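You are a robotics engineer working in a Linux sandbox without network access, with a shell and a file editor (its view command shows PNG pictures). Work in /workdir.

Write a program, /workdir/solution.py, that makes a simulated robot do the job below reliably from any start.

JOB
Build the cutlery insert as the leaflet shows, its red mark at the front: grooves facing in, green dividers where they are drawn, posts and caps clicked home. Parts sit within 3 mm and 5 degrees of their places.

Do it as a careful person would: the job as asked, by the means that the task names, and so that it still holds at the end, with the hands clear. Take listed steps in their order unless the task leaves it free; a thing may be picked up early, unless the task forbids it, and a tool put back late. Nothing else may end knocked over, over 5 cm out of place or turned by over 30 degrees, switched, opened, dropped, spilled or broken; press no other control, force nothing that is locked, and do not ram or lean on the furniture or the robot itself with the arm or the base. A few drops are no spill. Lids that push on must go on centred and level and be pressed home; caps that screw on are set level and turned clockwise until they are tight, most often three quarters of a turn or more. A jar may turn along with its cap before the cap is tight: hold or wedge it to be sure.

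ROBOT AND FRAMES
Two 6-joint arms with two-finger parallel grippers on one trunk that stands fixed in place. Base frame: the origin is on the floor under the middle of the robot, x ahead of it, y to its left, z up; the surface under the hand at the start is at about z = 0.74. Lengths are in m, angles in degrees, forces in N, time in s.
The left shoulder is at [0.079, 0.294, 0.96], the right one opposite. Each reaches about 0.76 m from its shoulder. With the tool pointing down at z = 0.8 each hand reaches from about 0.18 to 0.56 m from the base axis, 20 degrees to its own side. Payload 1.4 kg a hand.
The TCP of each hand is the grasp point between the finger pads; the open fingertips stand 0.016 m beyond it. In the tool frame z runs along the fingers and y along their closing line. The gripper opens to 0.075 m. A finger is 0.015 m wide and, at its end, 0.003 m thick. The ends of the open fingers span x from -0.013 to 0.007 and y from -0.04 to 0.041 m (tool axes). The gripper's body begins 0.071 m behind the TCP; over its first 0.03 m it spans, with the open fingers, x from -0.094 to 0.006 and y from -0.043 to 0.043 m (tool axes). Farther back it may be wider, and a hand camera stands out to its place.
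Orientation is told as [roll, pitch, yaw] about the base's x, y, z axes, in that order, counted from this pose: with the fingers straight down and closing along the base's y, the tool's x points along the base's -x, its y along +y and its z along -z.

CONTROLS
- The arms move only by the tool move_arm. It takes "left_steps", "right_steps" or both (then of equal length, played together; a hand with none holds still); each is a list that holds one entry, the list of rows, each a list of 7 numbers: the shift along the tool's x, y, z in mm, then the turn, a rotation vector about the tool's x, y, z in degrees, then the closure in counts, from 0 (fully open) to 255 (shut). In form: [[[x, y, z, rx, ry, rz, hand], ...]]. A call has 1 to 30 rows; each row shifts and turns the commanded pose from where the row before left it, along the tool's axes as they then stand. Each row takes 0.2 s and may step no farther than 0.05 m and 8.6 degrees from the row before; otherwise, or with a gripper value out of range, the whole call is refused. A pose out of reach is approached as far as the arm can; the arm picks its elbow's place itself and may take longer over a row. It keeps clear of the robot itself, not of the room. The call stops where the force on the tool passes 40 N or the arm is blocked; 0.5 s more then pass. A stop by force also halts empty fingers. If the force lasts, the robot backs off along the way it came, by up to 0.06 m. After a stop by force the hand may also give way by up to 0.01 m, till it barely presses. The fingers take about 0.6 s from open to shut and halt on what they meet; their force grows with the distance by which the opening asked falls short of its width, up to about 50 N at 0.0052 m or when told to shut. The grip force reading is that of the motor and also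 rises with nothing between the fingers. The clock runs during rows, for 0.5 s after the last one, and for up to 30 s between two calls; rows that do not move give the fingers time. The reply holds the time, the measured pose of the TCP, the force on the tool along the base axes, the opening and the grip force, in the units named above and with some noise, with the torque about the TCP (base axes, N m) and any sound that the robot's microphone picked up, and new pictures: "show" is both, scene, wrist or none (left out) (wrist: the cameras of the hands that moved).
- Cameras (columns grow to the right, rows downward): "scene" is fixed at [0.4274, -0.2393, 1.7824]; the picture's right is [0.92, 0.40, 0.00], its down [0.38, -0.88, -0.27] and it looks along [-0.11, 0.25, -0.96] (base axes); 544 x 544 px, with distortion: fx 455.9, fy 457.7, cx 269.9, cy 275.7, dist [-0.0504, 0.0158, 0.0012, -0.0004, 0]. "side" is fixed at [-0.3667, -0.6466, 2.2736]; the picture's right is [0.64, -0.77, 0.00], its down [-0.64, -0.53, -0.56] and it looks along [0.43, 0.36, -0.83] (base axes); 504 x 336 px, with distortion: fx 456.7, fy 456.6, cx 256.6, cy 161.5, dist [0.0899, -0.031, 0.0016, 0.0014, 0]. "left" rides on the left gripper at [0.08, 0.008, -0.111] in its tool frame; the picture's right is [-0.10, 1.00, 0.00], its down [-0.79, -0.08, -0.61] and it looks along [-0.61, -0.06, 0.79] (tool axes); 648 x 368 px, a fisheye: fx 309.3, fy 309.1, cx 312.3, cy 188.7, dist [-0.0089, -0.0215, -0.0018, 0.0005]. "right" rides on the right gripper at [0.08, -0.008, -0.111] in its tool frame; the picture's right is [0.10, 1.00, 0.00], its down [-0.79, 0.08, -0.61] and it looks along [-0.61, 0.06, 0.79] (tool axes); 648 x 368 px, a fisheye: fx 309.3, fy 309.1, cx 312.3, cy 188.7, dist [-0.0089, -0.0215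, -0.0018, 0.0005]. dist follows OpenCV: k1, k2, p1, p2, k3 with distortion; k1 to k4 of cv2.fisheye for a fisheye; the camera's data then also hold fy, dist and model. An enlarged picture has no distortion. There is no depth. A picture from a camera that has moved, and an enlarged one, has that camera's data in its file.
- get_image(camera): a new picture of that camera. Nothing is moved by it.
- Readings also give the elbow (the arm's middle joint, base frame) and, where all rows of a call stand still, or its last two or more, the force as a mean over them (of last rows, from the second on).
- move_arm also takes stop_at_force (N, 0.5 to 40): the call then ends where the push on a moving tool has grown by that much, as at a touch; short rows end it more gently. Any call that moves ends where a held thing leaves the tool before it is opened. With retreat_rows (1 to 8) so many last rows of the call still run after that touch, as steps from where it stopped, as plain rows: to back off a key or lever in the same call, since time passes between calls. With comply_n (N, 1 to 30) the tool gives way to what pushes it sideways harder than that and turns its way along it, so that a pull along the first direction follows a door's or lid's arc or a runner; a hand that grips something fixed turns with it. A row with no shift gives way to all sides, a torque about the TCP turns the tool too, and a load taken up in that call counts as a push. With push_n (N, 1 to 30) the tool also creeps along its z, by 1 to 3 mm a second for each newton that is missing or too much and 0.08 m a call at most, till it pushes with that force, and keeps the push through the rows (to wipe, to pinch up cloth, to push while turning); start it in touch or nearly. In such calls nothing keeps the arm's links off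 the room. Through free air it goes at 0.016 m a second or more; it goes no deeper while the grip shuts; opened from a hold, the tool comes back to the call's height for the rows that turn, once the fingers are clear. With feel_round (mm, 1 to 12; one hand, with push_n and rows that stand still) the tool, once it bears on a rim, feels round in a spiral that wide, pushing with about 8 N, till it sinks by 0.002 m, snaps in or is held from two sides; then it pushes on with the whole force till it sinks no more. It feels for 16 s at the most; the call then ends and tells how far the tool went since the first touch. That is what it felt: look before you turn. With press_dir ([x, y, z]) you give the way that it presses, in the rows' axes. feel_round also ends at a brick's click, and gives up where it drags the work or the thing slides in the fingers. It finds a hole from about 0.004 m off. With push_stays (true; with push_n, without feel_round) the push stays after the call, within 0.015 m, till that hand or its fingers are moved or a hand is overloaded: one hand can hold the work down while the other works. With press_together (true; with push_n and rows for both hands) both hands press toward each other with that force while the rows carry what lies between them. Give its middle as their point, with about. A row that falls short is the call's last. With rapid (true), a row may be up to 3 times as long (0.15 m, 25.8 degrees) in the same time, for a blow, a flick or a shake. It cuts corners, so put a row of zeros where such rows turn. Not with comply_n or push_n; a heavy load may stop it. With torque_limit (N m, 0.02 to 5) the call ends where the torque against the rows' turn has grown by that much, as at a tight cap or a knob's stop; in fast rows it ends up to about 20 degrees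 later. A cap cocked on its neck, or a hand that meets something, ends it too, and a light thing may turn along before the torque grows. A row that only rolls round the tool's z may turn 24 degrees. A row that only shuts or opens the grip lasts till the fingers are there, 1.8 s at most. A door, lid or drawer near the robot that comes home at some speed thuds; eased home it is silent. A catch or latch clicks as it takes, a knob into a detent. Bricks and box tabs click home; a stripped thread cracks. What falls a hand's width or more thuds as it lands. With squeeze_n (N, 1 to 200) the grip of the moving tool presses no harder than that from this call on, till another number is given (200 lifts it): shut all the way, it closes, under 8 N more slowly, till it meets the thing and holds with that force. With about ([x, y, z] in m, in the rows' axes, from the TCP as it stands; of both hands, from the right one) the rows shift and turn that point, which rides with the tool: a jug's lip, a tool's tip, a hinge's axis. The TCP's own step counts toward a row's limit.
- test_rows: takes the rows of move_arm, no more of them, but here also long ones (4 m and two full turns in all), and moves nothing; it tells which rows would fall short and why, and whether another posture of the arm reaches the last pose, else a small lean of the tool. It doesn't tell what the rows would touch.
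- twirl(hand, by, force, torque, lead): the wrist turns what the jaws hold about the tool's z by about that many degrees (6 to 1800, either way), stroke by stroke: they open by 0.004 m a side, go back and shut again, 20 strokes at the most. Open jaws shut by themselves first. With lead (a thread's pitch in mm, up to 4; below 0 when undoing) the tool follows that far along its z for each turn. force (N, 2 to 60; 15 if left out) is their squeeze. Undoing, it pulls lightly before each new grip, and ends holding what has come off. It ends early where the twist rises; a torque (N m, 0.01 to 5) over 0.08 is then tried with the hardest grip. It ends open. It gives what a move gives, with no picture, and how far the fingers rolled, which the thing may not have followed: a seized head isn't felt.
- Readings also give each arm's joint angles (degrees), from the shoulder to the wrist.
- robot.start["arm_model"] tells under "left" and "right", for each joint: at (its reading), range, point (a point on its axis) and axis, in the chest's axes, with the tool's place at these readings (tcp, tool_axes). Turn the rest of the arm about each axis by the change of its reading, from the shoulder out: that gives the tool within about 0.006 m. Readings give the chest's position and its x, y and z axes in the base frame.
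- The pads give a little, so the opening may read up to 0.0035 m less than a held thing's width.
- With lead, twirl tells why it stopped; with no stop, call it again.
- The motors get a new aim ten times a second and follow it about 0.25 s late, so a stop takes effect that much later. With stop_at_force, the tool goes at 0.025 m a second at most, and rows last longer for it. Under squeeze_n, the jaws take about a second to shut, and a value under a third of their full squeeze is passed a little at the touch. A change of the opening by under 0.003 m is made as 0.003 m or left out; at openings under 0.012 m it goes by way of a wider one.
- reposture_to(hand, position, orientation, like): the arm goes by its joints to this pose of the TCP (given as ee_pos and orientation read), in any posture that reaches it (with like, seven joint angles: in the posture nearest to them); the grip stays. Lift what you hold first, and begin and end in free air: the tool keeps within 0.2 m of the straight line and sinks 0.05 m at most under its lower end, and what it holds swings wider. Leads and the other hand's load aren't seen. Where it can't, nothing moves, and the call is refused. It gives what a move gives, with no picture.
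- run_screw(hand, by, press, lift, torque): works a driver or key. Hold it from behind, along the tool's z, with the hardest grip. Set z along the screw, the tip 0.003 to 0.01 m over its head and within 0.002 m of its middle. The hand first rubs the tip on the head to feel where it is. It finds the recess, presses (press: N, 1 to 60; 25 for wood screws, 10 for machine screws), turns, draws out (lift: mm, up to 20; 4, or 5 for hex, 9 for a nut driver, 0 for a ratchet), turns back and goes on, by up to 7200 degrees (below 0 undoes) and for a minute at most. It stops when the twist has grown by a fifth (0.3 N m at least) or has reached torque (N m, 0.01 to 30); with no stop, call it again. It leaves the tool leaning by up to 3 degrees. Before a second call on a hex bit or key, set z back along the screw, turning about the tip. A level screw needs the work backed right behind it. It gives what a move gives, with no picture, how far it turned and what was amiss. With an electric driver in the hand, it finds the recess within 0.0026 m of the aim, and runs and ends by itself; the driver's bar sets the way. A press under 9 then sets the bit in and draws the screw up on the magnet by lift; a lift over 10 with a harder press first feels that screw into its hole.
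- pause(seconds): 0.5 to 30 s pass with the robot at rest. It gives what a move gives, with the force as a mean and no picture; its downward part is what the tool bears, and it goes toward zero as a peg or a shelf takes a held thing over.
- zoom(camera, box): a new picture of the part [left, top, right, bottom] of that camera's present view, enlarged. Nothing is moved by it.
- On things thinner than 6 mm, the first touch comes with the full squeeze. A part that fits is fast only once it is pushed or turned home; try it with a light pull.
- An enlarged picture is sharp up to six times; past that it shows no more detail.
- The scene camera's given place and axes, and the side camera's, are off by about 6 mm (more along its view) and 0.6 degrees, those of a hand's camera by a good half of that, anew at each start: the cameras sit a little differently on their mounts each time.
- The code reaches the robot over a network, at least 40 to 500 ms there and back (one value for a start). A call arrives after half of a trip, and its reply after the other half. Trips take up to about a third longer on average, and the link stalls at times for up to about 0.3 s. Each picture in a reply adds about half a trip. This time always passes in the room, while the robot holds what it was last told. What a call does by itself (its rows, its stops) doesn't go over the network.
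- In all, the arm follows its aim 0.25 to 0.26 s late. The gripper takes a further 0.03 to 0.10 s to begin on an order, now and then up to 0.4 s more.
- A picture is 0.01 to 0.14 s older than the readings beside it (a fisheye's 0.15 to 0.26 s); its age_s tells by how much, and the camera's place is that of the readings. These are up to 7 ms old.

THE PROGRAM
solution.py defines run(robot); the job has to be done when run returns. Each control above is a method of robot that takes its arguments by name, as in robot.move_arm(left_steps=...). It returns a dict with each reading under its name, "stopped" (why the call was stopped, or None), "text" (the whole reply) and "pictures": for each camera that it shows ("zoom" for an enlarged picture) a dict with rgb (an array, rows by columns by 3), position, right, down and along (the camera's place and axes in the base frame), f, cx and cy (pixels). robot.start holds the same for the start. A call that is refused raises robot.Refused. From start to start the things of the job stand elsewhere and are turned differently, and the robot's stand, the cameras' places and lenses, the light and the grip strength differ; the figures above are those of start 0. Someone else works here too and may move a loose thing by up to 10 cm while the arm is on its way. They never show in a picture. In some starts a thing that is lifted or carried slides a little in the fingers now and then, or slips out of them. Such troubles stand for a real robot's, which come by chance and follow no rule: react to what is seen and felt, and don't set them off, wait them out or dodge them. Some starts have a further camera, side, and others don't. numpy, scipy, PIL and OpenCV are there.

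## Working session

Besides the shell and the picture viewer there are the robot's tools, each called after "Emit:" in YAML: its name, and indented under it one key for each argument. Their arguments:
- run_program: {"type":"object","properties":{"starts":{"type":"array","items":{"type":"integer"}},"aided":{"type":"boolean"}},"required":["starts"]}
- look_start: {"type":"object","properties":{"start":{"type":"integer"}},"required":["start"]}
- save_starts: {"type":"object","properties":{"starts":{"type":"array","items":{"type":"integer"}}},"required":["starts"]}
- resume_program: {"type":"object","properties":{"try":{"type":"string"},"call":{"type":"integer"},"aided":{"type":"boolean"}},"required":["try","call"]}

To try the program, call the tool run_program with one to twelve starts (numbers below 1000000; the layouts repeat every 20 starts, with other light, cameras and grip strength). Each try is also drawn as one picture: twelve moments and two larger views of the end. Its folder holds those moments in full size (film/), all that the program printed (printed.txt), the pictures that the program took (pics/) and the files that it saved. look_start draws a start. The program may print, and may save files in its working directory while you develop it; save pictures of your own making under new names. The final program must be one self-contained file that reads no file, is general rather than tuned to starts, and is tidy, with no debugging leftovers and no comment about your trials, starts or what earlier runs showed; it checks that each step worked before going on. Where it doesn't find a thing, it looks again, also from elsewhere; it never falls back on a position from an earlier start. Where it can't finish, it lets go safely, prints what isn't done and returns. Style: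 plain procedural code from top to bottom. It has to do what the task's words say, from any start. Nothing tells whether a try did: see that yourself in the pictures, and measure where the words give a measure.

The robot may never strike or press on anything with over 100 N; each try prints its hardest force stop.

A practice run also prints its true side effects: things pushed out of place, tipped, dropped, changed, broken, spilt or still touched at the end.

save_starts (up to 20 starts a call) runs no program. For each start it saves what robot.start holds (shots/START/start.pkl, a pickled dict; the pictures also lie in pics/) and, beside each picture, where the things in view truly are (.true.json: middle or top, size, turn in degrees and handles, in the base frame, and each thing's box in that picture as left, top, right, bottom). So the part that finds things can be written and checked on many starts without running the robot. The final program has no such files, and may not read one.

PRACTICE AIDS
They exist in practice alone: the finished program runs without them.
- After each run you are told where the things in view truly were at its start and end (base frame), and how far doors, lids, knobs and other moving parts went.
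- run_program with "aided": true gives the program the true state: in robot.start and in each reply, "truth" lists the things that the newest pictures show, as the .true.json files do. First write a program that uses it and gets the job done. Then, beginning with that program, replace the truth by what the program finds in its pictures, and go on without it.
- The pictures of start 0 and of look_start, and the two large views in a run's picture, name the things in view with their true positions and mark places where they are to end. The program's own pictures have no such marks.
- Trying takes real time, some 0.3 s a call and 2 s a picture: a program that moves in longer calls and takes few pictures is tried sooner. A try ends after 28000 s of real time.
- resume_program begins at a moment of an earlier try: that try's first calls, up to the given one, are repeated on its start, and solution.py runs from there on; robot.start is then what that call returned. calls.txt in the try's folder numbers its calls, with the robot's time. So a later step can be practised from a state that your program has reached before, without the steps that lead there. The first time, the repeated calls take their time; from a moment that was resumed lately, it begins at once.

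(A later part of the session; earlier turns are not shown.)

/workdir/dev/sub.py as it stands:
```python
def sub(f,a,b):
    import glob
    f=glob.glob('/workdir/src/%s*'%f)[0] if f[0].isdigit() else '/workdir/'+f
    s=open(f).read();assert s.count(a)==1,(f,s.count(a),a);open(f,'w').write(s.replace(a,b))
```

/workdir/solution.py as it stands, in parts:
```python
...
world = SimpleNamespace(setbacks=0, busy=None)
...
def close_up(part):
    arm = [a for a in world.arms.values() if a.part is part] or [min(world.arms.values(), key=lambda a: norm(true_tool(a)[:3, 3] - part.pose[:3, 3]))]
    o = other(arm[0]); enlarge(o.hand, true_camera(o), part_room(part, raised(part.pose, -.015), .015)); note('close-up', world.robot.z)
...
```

```bash
cd /workdir; cat src/70_plan.py; cat dev/debug.py
```

```text
# ---------------------------------------------------------------- choosing a hand and a grip

DETOUR = 6


def opening_for(width):
    return min(width + 22, 75)


def grip_set(width, opening, grips, costs):
    """Tool frames in a part's frame that hold it by one width, and how little each is liked."""
    return SimpleNamespace(width=width, opening=opening, grips=grips, costs=costs)


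@lru_cache
def usual_grips(kind):
    """The grips from above on a part that stands upright."""
    def grips(width, yaws, offsets, tilts, height, pad, dislike=0):
        yaw, along, tilt = np.array(list(product(yaws, offsets, tilts)), float).T
        tools = tool_frame(np.c_[along, 0 * along, 0 * along + height] * MM, yaw, tilt) @ pose(-np.array(pad) * MM)
        if kind == 'cap':
            tools[:, :3, 3] -= turn('z', yaw)[..., 0] * (8 - tilt[:, None] / 9) * MM
        free = gaps(tools, hand_dots(opening_for(width)), [SHAPES[kind].hull]) > 4 * MM
        costs = (along / 50) ** 2 + ((tilt - 10) / 25) ** 2 + dislike
        return grip_set(width, opening_for(width), tools[free], costs[free])

    length, thickness = np.round(2 * SHAPES[kind].half / MM)
    if kind == 'post':
        return [grips(thickness, range(0, 360, 90), (0,), range(0, 56, 5), 30, (-2, 0, 6)),
                grips(thickness, range(0, 360, 90), (0,), range(0, 31, 10), 42, (-2, 0, 8), 4)]
    if kind == 'cap':
        return [grips(thickness, range(0, 360, 15), (0,), range(0, 46, 5), 2.5, (7, 0, 16))]
    offsets = [at for at in (0, -12, 12, -34, 34, -68, 68, -98, 98) if abs(at) < length / 2 - 18]
    sets = [grips(thickness, (0, 180), offsets, range(-20, 41, 5), 38, (-2, 0, 8))]
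    if length < 70:
        sets.append(grips(length, (90, 270), (0,), range(0, 46, 5), 42, (-2, 0, 10), 1.5))
    return sets


@lru_cache
def rescue_grips(kind):
    """Grips from all sides, for a part that has fallen."""
    def grips(width, turns, long, short):
        def across(half):
            return np.linspace(-1, 1, 3 if half < 20 else 5 if half < 40 else 9) * (half - min(half / 2, 8))

        x, z, tilt = np.array(list(product(across(long), across(short), range(0, 360, 15)))).T
        tools = tool_frame(np.c_[x, 0 * x, z] * MM, 0, tilt) @ pose((MM, 0, -14 * MM))
        pad = np.array([*product((-7, -1, 5), (0,), (15, 13, 11, 8, 4, 0)), (-1, 0, -14)]) * MM
        touching = (abs(tools[:, ::2, :3] @ pad.T + tools[:, ::2, 3:]) < np.array([[long], [short]]) * MM).all(1)
        share = touching[:, :-1].mean(1)
        block = solid(rectangle(-long, long, -width / 2, width / 2), -short, short)
        free = (share > 0.2) & ~touching[:, -1] & (gaps(tools, hand_dots(width + 10), [block]) > 4 * MM)
        tools = pose((0, 0, 5.2 * MM if kind == 'cap' else 25 * MM), turns[:, None]) @ tools[free]
        costs = 2 + (0.5 + (x[free] / 60) ** 2) / share[free] ** 2
        return grip_set(width, width + 10, tools.reshape(-1, 4, 4), np.tile(costs, len(turns)))

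    length, thickness = np.round(2 * SHAPES[kind].half / MM)
    if kind == 'post':
        return [grips(thickness, turn('z', range(0, 360, 90)), 13, 25)]
    if kind == 'cap':
        return [grips(thickness, turn('z', range(0, 360, 30)), 7, 5.2)]
    sets = [grips(thickness, turn('z', (0, 180)), length / 2, 25), grips(50, turn('x', (90, 270)), length / 2, thickness / 2)]
    if length < 70:
        sets.append(grips(length, turn('z', (90, 270)), thickness / 2, 25))
    return sets


def leaned(frame, lean):
    """A frame tipped toward the robot about its own origin."""
    return pose(frame[:3, 3], turn('y', -lean) @ frame[:3, :3])


def strain(arm, tools):
    """How awkward these tool frames are for the arm: nothing, more, or endless where they are out of reach."""
    q = joints_for(arm, tools)
    to_limit = np.minimum(q - LIMITS[0], LIMITS[1] - q).min(-1)
    reached = (joint_room(q) > 0) & (to_limit > 3) & (SIDE[arm.hand] * tools[..., 1, 3] > -0.16)
    return np.where(reached, (np.maximum(62 - q[..., 2], 0) / 12) ** 2 + np.maximum(8 - to_limit, 0) / 2, np.inf)


def drawn_off(tools, start, distance):
    """Tool frames drawn away from a part at a pose: straight up if it stands, else back along the fingers."""
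    return raised(tools, distance) if start[2, 2] > 0.98 else tools @ pose((0, 0, -distance))


def hand_room(tools, way, part, hulls=()):
    """For each tool frame, the room round the open fingertips and that round the rest of the hand, open or shut."""
    wide = hand_dots(way.opening)
    both = np.unique(np.r_[wide, hand_dots(way.width)], axis=0)
    return np.array([clearance(tools, points, part, hulls) for points in (wide[wide[:, 2] > -0.02], both[both[:, 2] <= -0.02])])


def ways_to_hold(part, start, sets, hulls=()):
    """Each hand with those grips by which it can take the part from a pose. Setbacks bring other grips to the fore."""
    ways, random = [], np.random.default_rng(world.setbacks)
    for arm, choice in product(world.arms.values(), sets):
        tools = start @ choice.grips
        costs = choice.costs + np.maximum(strain(arm, tools), strain(arm, drawn_off(tools, start, 0.028)))
        costs += 10 * np.maximum(tools[:, 2, 2] + 0.55, 0) + max(world.setbacks - 1, 0) * random.uniform(0, 3, len(costs))
        some = np.flatnonzero(costs < np.inf)
        room = hand_room(drawn_off(tools[some], start, 0.003), choice, part, hulls)
        costs[some] += np.maximum(7 - room[1] / MM, 0) / 6
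        some = some[room.min(0) > 2.5 * MM]
        ways += [(arm, grip_set(choice.width, choice.opening, choice.grips[some], costs[some]))] if len(some) else []
    return ways


def ways_to_take(part):
    arm = holder()
    if arm:
        return [(arm, grip_set(arm.width, min(arm.width + 10, 75), inv(arm.held)[None], np.zeros(1)))]
    return ways_to_hold(part, part.pose, usual_grips(part.kind) + (rescue_grips(part.kind) if part.fallen else []))


def carries(part, ways, place):
    """The ways for one hand to bring the part to a place, the easiest first."""
    options = []
    for (arm, choice), angle, lean in product(ways, place.turns, place.leans):
        if lean and choice.width > 40:
            continue
        end = place.frame @ pose(rotation=turn('z', angle))
        mouth = leaned(raised(end, place.entry), lean)
        release = mouth if lean else raised(end, place.entry / 2 * (choice.width > 50))
        placing = np.maximum(strain(arm, raised(mouth, 0.02) @ choice.grips), strain(arm, release @ choice.grips))
        costs = choice.costs + placing * (1.5 + placing / 4) + (3 + lean / 3) * (lean > 0)
        options += [SimpleNamespace(cost=cost, arm=arm, grip=grip, width=choice.width, opening=choice.opening, end=end,
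                                    mouth=mouth, release=release, lean=lean, place=place, giver=None)
                    for cost, grip in zip(costs, choice.grips) if cost < np.inf]
    for carry in sorted(options, key=lambda option: option.cost)[:400]:
        tool = raised(carry.release, 0.003) @ carry.grip
        if hand_room(tool[None], amended(carry, opening=opening_for(carry.width)), part).min() > 2.5 * MM:
            yield carry


def best_carry(part, ways, place):
    return next(carries(part, ways, place), None)


def is_free(place, part):
    """Whether a slot or hole is empty, or a spot on the open has room for the part."""
    distances = [norm(p.pose[:3, 3] - place.frame[:3, 3]) for p in standing_parts()[1:]]
    if place.entry:
        return min(distances) > 0.02
    return min(distances) > 0.05 and clearance(raised(place.frame, 0.02)[None], part.shape.dots, part)[0] > 0.015


def hands_apart(giver, carry):
    """Whether two hands keep clear of each other while one takes a part from the other."""
    taker = inv(giver.grip) @ carry.grip
    back = pose(np.outer((0, 0.03, 0.06), (0, 0, -1)))
    return all(gaps(frames, hand_dots(taking), hand_solids(giving)).min() > 5 * MM for frames, taking, giving in (
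        (taker @ back, carry.opening, giver.width), (inv(back) @ taker, carry.width, giver.opening), (taker[None], carry.width, giver.width)))


def meeting_place(part, giver, carry):
    """The cost and the pose at which two hands can best hold the part together, each from its own side."""
    middle = np.mean([shoulder(arm) for arm in world.arms.values()], axis=0) * (1, 1, 0)
    points = middle + list(product((0.28, 0.36), (-0.05, 0, 0.05), (0.18,)))
    frames = pose(points[:, None], Rotation.random(1500, 0).as_matrix()).reshape(-1, 4, 4) @ pose(-part.shape.middle)
    costs = 0
    for way in (giver, carry):
        tools = frames @ way.grip
        aside = SIDE[way.arm.hand] * (tools[:, 1, :3] @ -np.array(TOOL) + tools[:, 1, 3] - frames[:, 1, 3])
        costs = costs + np.maximum(strain(way.arm, tools), strain(way.arm, tools @ pose((0, 0, -0.06))))
        costs = costs + 2 * (1 + tools[:, 2, :3] @ way.arm.mount[:3, 2]) + np.where(aside > 0.06, 0, np.inf)
    for i in np.argsort(costs)[:10]:
        bodies = [(frames[i] @ way.grip, hand_dots(way.opening)) for way in (giver, carry)] + [(frames[i], part.shape.dots)]
        if min(clearance(frame[None], points, part)[0] for frame, points in bodies) > 0.03:
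            return costs[i], frames[i]
    return np.inf, None


def handovers(part, ways, goals):
    """Carries to one of the goals that begin by taking the part from the other hand, each after its cost."""
    givers = [SimpleNamespace(cost=cost, arm=arm, grip=grip, width=choice.width, opening=choice.opening)
              for arm, choice in ways for cost, grip in zip(choice.costs, choice.grips)]
    anyhow = list(product(world.arms.values(), usual_grips(part.kind)))
    takers = [(carry.cost + onward, carry) for onward, goal in goals[:8] for carry in islice(carries(part, anyhow, goal), 150)]
    pairs = [(giver.cost + cost, giver, carry) for giver in givers for cost, carry in takers if giver.arm is not carry.arm]
    pairs = sorted(Random(0).sample(pairs, min(len(pairs), 3000)), key=first)
    options = []
    for cost, giver, carry in islice((pair for pair in pairs if hands_apart(*pair[1:])), 40):
        meeting, frame = meeting_place(part, giver, carry)
        if meeting < np.inf:
            options.append((cost + meeting, amended(carry, giver=giver, meeting=frame)))
    return options


def best_route(parts, place, stations=()):
    """The part to take and its first carry on the easiest way to the place, or None.

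    The way may lead over a station, or from hand to hand for a part that has fallen or is held awry.
    """
    ways = [(part, ways_to_take(part)) for part in parts]
    routes = [(carry.cost, part, carry) for part, own in ways for carry in [best_carry(part, own, place)] if carry]
    goals = [(0, place)]
    if min([route[0] for route in routes], default=np.inf) > DETOUR:
        for station in filter(lambda station: is_free(station, parts[0]), stations):
            second = best_carry(parts[0], ways_to_hold(parts[0], station.frame, usual_grips(parts[0].kind)), place)
            goals += [(second.cost + DETOUR, station)] if second else []
        routes += [(carry.cost + onward, part, carry) for (part, own), (onward, station) in product(ways, goals[1:])
                   for carry in [best_carry(part, own, station)] if carry]
    for part, own in ways:
        if not routes and (part.fallen or holder()):
            routes += [(cost, part, carry) for cost, carry in handovers(part, own, sorted(goals, key=first))]
    return min(routes, key=first)[1:] if routes else None


# ---- development only
import pickle, time
np.set_printoptions(precision=2, suppress=True, linewidth=170)
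LOG = []
class Spy:
    def __init__(self, robot):
        self.r = robot; self.start = robot.start; self.Refused = robot.Refused; self.n = 0; self.z = 0
    def __getattr__(self, name):
        def f(**k):
            r = getattr(self.r, name)(**k); self.n += 1
            if name == 'zoom': self.z += 1; r['pictures']['zoom']['n'] = self.z
            else:
                LOG.append(dict(k='call', n=self.n, name=name, args={a: b for a, b in k.items() if not a.endswith('steps')}, text=r['text'], stopped=r['stopped'], truth=r.get('truth')))
            return r
        return f
def note(*a):
    LOG.append(dict(k='note', n=world.robot.n, text=' '.join(str(x) for x in a)))
def keep(k, **e): LOG.append(dict(k=k, n=world.robot.n, **e))
def mmdeg(six): return np.r_[six[:3] / MM, six[3:] / DEG]
_align = align
def align(views, parts, pivot, doubt):
    t = time.process_time(); shift, cov, score = _align(views, parts, pivot, doubt)
    keep('fit', what=getattr(parts[0], 'kind', 'fingers') if len(parts) == 1 else 'kit', score=score, six=mmdeg(untwist(inv(pivot) @ shift @ pivot)), sd=mmdeg(np.sqrt(np.diag(cov))), prior=mmdeg(np.sqrt(np.diag(doubt))), t=time.process_time() - t,
         views=[(v.picture.get('n'), to_pixels(v.picture, apply(inv(v.frame) @ shift, visible_edges(v, parts, shift)[0])).astype(np.float16), v.frame) for v in views], pose=shift @ parts[0].pose)
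    return shift, cov, score
def dump():
    pickle.dump(LOG, open('log.pkl', 'wb')); pickle.dump(CHECK, open('check.pkl', 'wb'))
def kit_truth(robot):
    t = [t for t in robot.start['truth'] if t['name'] == 'pale long divider']; g = [t for t in robot.start['truth'] if t['name'] == 'green cross divider']
    return np.array([t[0]['centre'][0], g[0]['centre'][1] + .212, .752])
def close_up(part):
    arm = [a for a in world.arms.values() if a.part is part] or [min(world.arms.values(), key=lambda a: norm(true_tool(a)[:3, 3] - part.pose[:3, 3]))]
    o = other(arm[0]); enlarge(o.hand, true_camera(o), part_room(part, raised(part.pose, -.015), .015)); note('close-up', world.robot.z)
CHECK = {}
def checkpoint():
    d = {k: v for k, v in vars(world).items() if k not in ('robot', 'reply')}
    d['cameras'] = {k: dict(p, rgb=np.zeros(p['rgb'].shape[:2] + (0,))) for k, p in world.cameras.items()}
    CHECK[world.robot.n] = pickle.dumps(d); note('checkpoint', world.robot.n, 'calls+zooms')
def restore(robot, blob):
    import base64
    vars(world).update(pickle.loads(base64.b64decode(blob))); world.robot = Spy(robot); world.reply = robot.start
    for p in world.parts: p.shape = SHAPES[p.kind]; p.fallen = getattr(p, 'fallen', False)
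```

```bash
cd /workdir; cat > dev/final.py <<'E'
"""src -> solution.py without the development calls"""
import glob,re,sys
out=[]
for f in sorted(glob.glob('/workdir/src/*.py')):
    for line in open(f):
        s=line.strip()
        if re.match(r'(if [^:]*: )?(note|keep|close_up|checkpoint)\(',s) or s.endswith('# dev'): continue
        out.append(line)
open(sys.argv[1] if len(sys.argv)>1 else '/workdir/solution.py','w').write(''.join(out).rstrip()+'\n')
E
cd dev; python3 - <<'E'
from sub import sub
sub('80',"    close_up(arm.part); part = arm.part\n","    part = arm.part  # dev\n    close_up(part)\n")
sub('90',"for part in world.parts): return True\n","for part in world.parts): return True  # dev\n")
E
python3 final.py /tmp/f.py; awk 'length>120{print FILENAME":"FNR": "length}' /tmp/f.py | wc -l; awk 'length>120{print FNR":"$0}' /tmp/f.py; python3 -m pyflakes /tmp/f.py 2>&1 | head
```

```text
39
151:    marks = np.array([edge for edge in np.concatenate(edges) if abs(edge[:, 0]).max() < (x - 10) * MM and np.ptp(edge[:, 0]) < 0.015])
158:    solids = [solid(square(7.2), 0, 50), solid(square(3.2), 50, 57), solid(square(5), -6.8, 0), solid(square(3.7), -9, 0)]
168:    solids = [solid(rectangle(-x, x, -y, y), 0, 10.4) for x, y in ((13.5, 3.6), (12.1, 7), (9.9, 9.9), (7, 12.1), (3.6, 13.5))]
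326:BASE, ZEROS, SAG, PLAY, MOUNT, LOCAL = slice(0, 6), slice(6, 12), slice(12, 18), slice(18, 24), slice(24, 30), slice(30, 36)
376:    return np.array([untwist(back @ true_camera(arm, arm.errors + step, torques)) for step in np.eye(36) * 1e-5]).T / 1e-5
479:    counts = np.clip(np.round(norm(edges[:, 1] - edges[:, 0], axis=1) * view.picture['f'] / depth / 14), 1, 60).astype(int)
516:            (~found | (abs(np.sin(angle - way * np.pi / 12)) > 0.27)).astype(np.uint8), cv2.DIST_L2, 3) for way in range(12)])
560:        steps = random.multivariate_normal(np.zeros(6), inv(stiffness * 7.4 / blur ** 2 + prior * 3), (count // len(best), len(best)))
646:        position, orientation, like = (list(world.reply[hand + key]) for key in ('_ee_pos', '_orientation', '_joint angles'))
857:    outline = np.array([[(7, 6.1, -9.5), (7, 1.5, 15.5)], [(5, 0.2, 16.5), (-8, 0.2, 16.5)], [(-10, 0.2, 15.2), (-27, 0.3, -7)]])
891:SURE_FIT = {'post': 0.45, 'long wall': 0.45, 'short wall': 0.45, 'pale divider': 0.52, 'green divider': 0.5, 'cap': 0.68}
946:    return np.select([(abs(x) < 0.122) & (abs(y) < 0.152), (x > -0.14) & (x < 0.193) & (abs(y) < 0.386)], [0.01, 0], -0.012)
952:        return [np.eye(3)] + [turn('z', yaw) @ turn('y', pitch) for yaw, pitch in product(range(0, 360, 45), (30, 60, 90))]
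991:    """Poses at a height over the ground round a point at which the view shows edges like the part's, the likeliest first."""
1008:        pixels = to_pixels(view.picture, grid[:, None] + (apply(rest, points[shown]) @ to_camera[:3, :3].T).astype(np.float32))
1038:    starts = [frame for view in views for frame in likely_places(view, part, near, 0, 8) if len(views) > 1 or frame[2, 2] > 0.99]
1173:    sets = [grips(thickness, turn('z', (0, 180)), length / 2, 25), grips(50, turn('x', (90, 270)), length / 2, thickness / 2)]
1201:    return np.array([clearance(tools, points, part, hulls) for points in (wide[wide[:, 2] > -0.02], both[both[:, 2] <= -0.02])])
1210:        costs += 10 * np.maximum(tools[:, 2, 2] + 0.55, 0) + max(world.setbacks - 1, 0) * random.uniform(0, 3, len(costs))
1263:        (taker @ back, carry.opening, giver.width), (inv(back) @ taker, carry.width, giver.opening), (taker[None], carry.width, giver.width)))
1278:        bodies = [(frames[i] @ way.grip, hand_dots(way.opening)) for way in (giver, carry)] + [(frames[i], part.shape.dots)]
1289:    takers = [(carry.cost + onward, carry) for onward, goal in goals[:8] for carry in islice(carries(part, anyhow, goal), 150)]
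1290:    pairs = [(giver.cost + cost, giver, carry) for giver in givers for cost, carry in takers if giver.arm is not carry.arm]
1451:        if height_over(arm.part, carry.mouth) < -0.36 * depth and not astray(arm.part, carry.mouth) and slides_on(carry):
1529:    guesses, views = [(end, end, close), (last, last, loose), (end, end, wide), (last, last, wide)], both_views(arm, part)
1572:        cost = strain(arm, tools).max() + (tilt / 30) ** 2 + abs(yaw) / 30 + abs(roll) / 90 - beyond / 2 + 3 * across ** 2
1620:    elif not fit_part(part, both_views(arm, part), [(guess, guess, spread(5, 5, 0.1, 0.1, 0.1, 0.1)) for guess in guesses]):
1632:    axes = [axis * (1, 1, 0) / norm(axis[:2]) for axis in np.r_[part.pose[:3, :3].T, -part.pose[:3, :3].T] if norm(axis[:2]) > 0.7]
1649:PARKING = [place_for(spot(*at), 0, ANY_TURN) for at in [(-178, y, -12) for y in (-250, -180, -110, -40, 40, 110, 180, 250)]
1668:    """Carries a cap to a free spot near the robot, or draws it to where it can be taken. Tells whether there was a way."""
1689:    """Parks one more cap that is in the way, has tipped, or is too far to take over the walls. Tells if there was none."""
1708:        picture = flat_picture(view, pose((0.222, -0.135, 0), turn('z', angle)) @ pose((-0.222, 0.135, 0)) @ LEAFLET, x, y)
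1709:        matches.append((*cv2.minMaxLoc(cv2.matchTemplate(picture[..., 0], drawing, cv2.TM_CCOEFF_NORMED))[1::2], picture))
1713:    marks = np.array([np.median(ink[(abs(u - a) < 3) & (abs(v - b) < 20)]) - np.median(ink[(abs(abs(u - a) - 22) < 6) & (abs(v - b) < 20)])
1724:    _, warm, green = flat_picture(view_from('scene', box_corners(np.eye(4), x[0], y[:, 0], (0.01,))), pose((0, 0, 0.01)), x, y).T
1768:        route = best_route([part for part in parts if part.fallen] or parts, place, stations) or best_route(parts, place, stations)
1819:    on_plate = [place_for(spot(x, y, 10, yaw)) for x, y, yaw in product((-65, -45, -25, 0), (-35, 0, 35), range(-135, 136, 15))]
1878:        missing = {kind: count - sum(part.done for part in world.parts if part.kind == kind) for kind, count in COUNTS.items()}
1879:        print(f'Stopped, as {trouble}. Not fitted:', ', '.join(f'{count} x {kind}' for kind, count in missing.items() if count))
python3.13: No module named pyflakes
```

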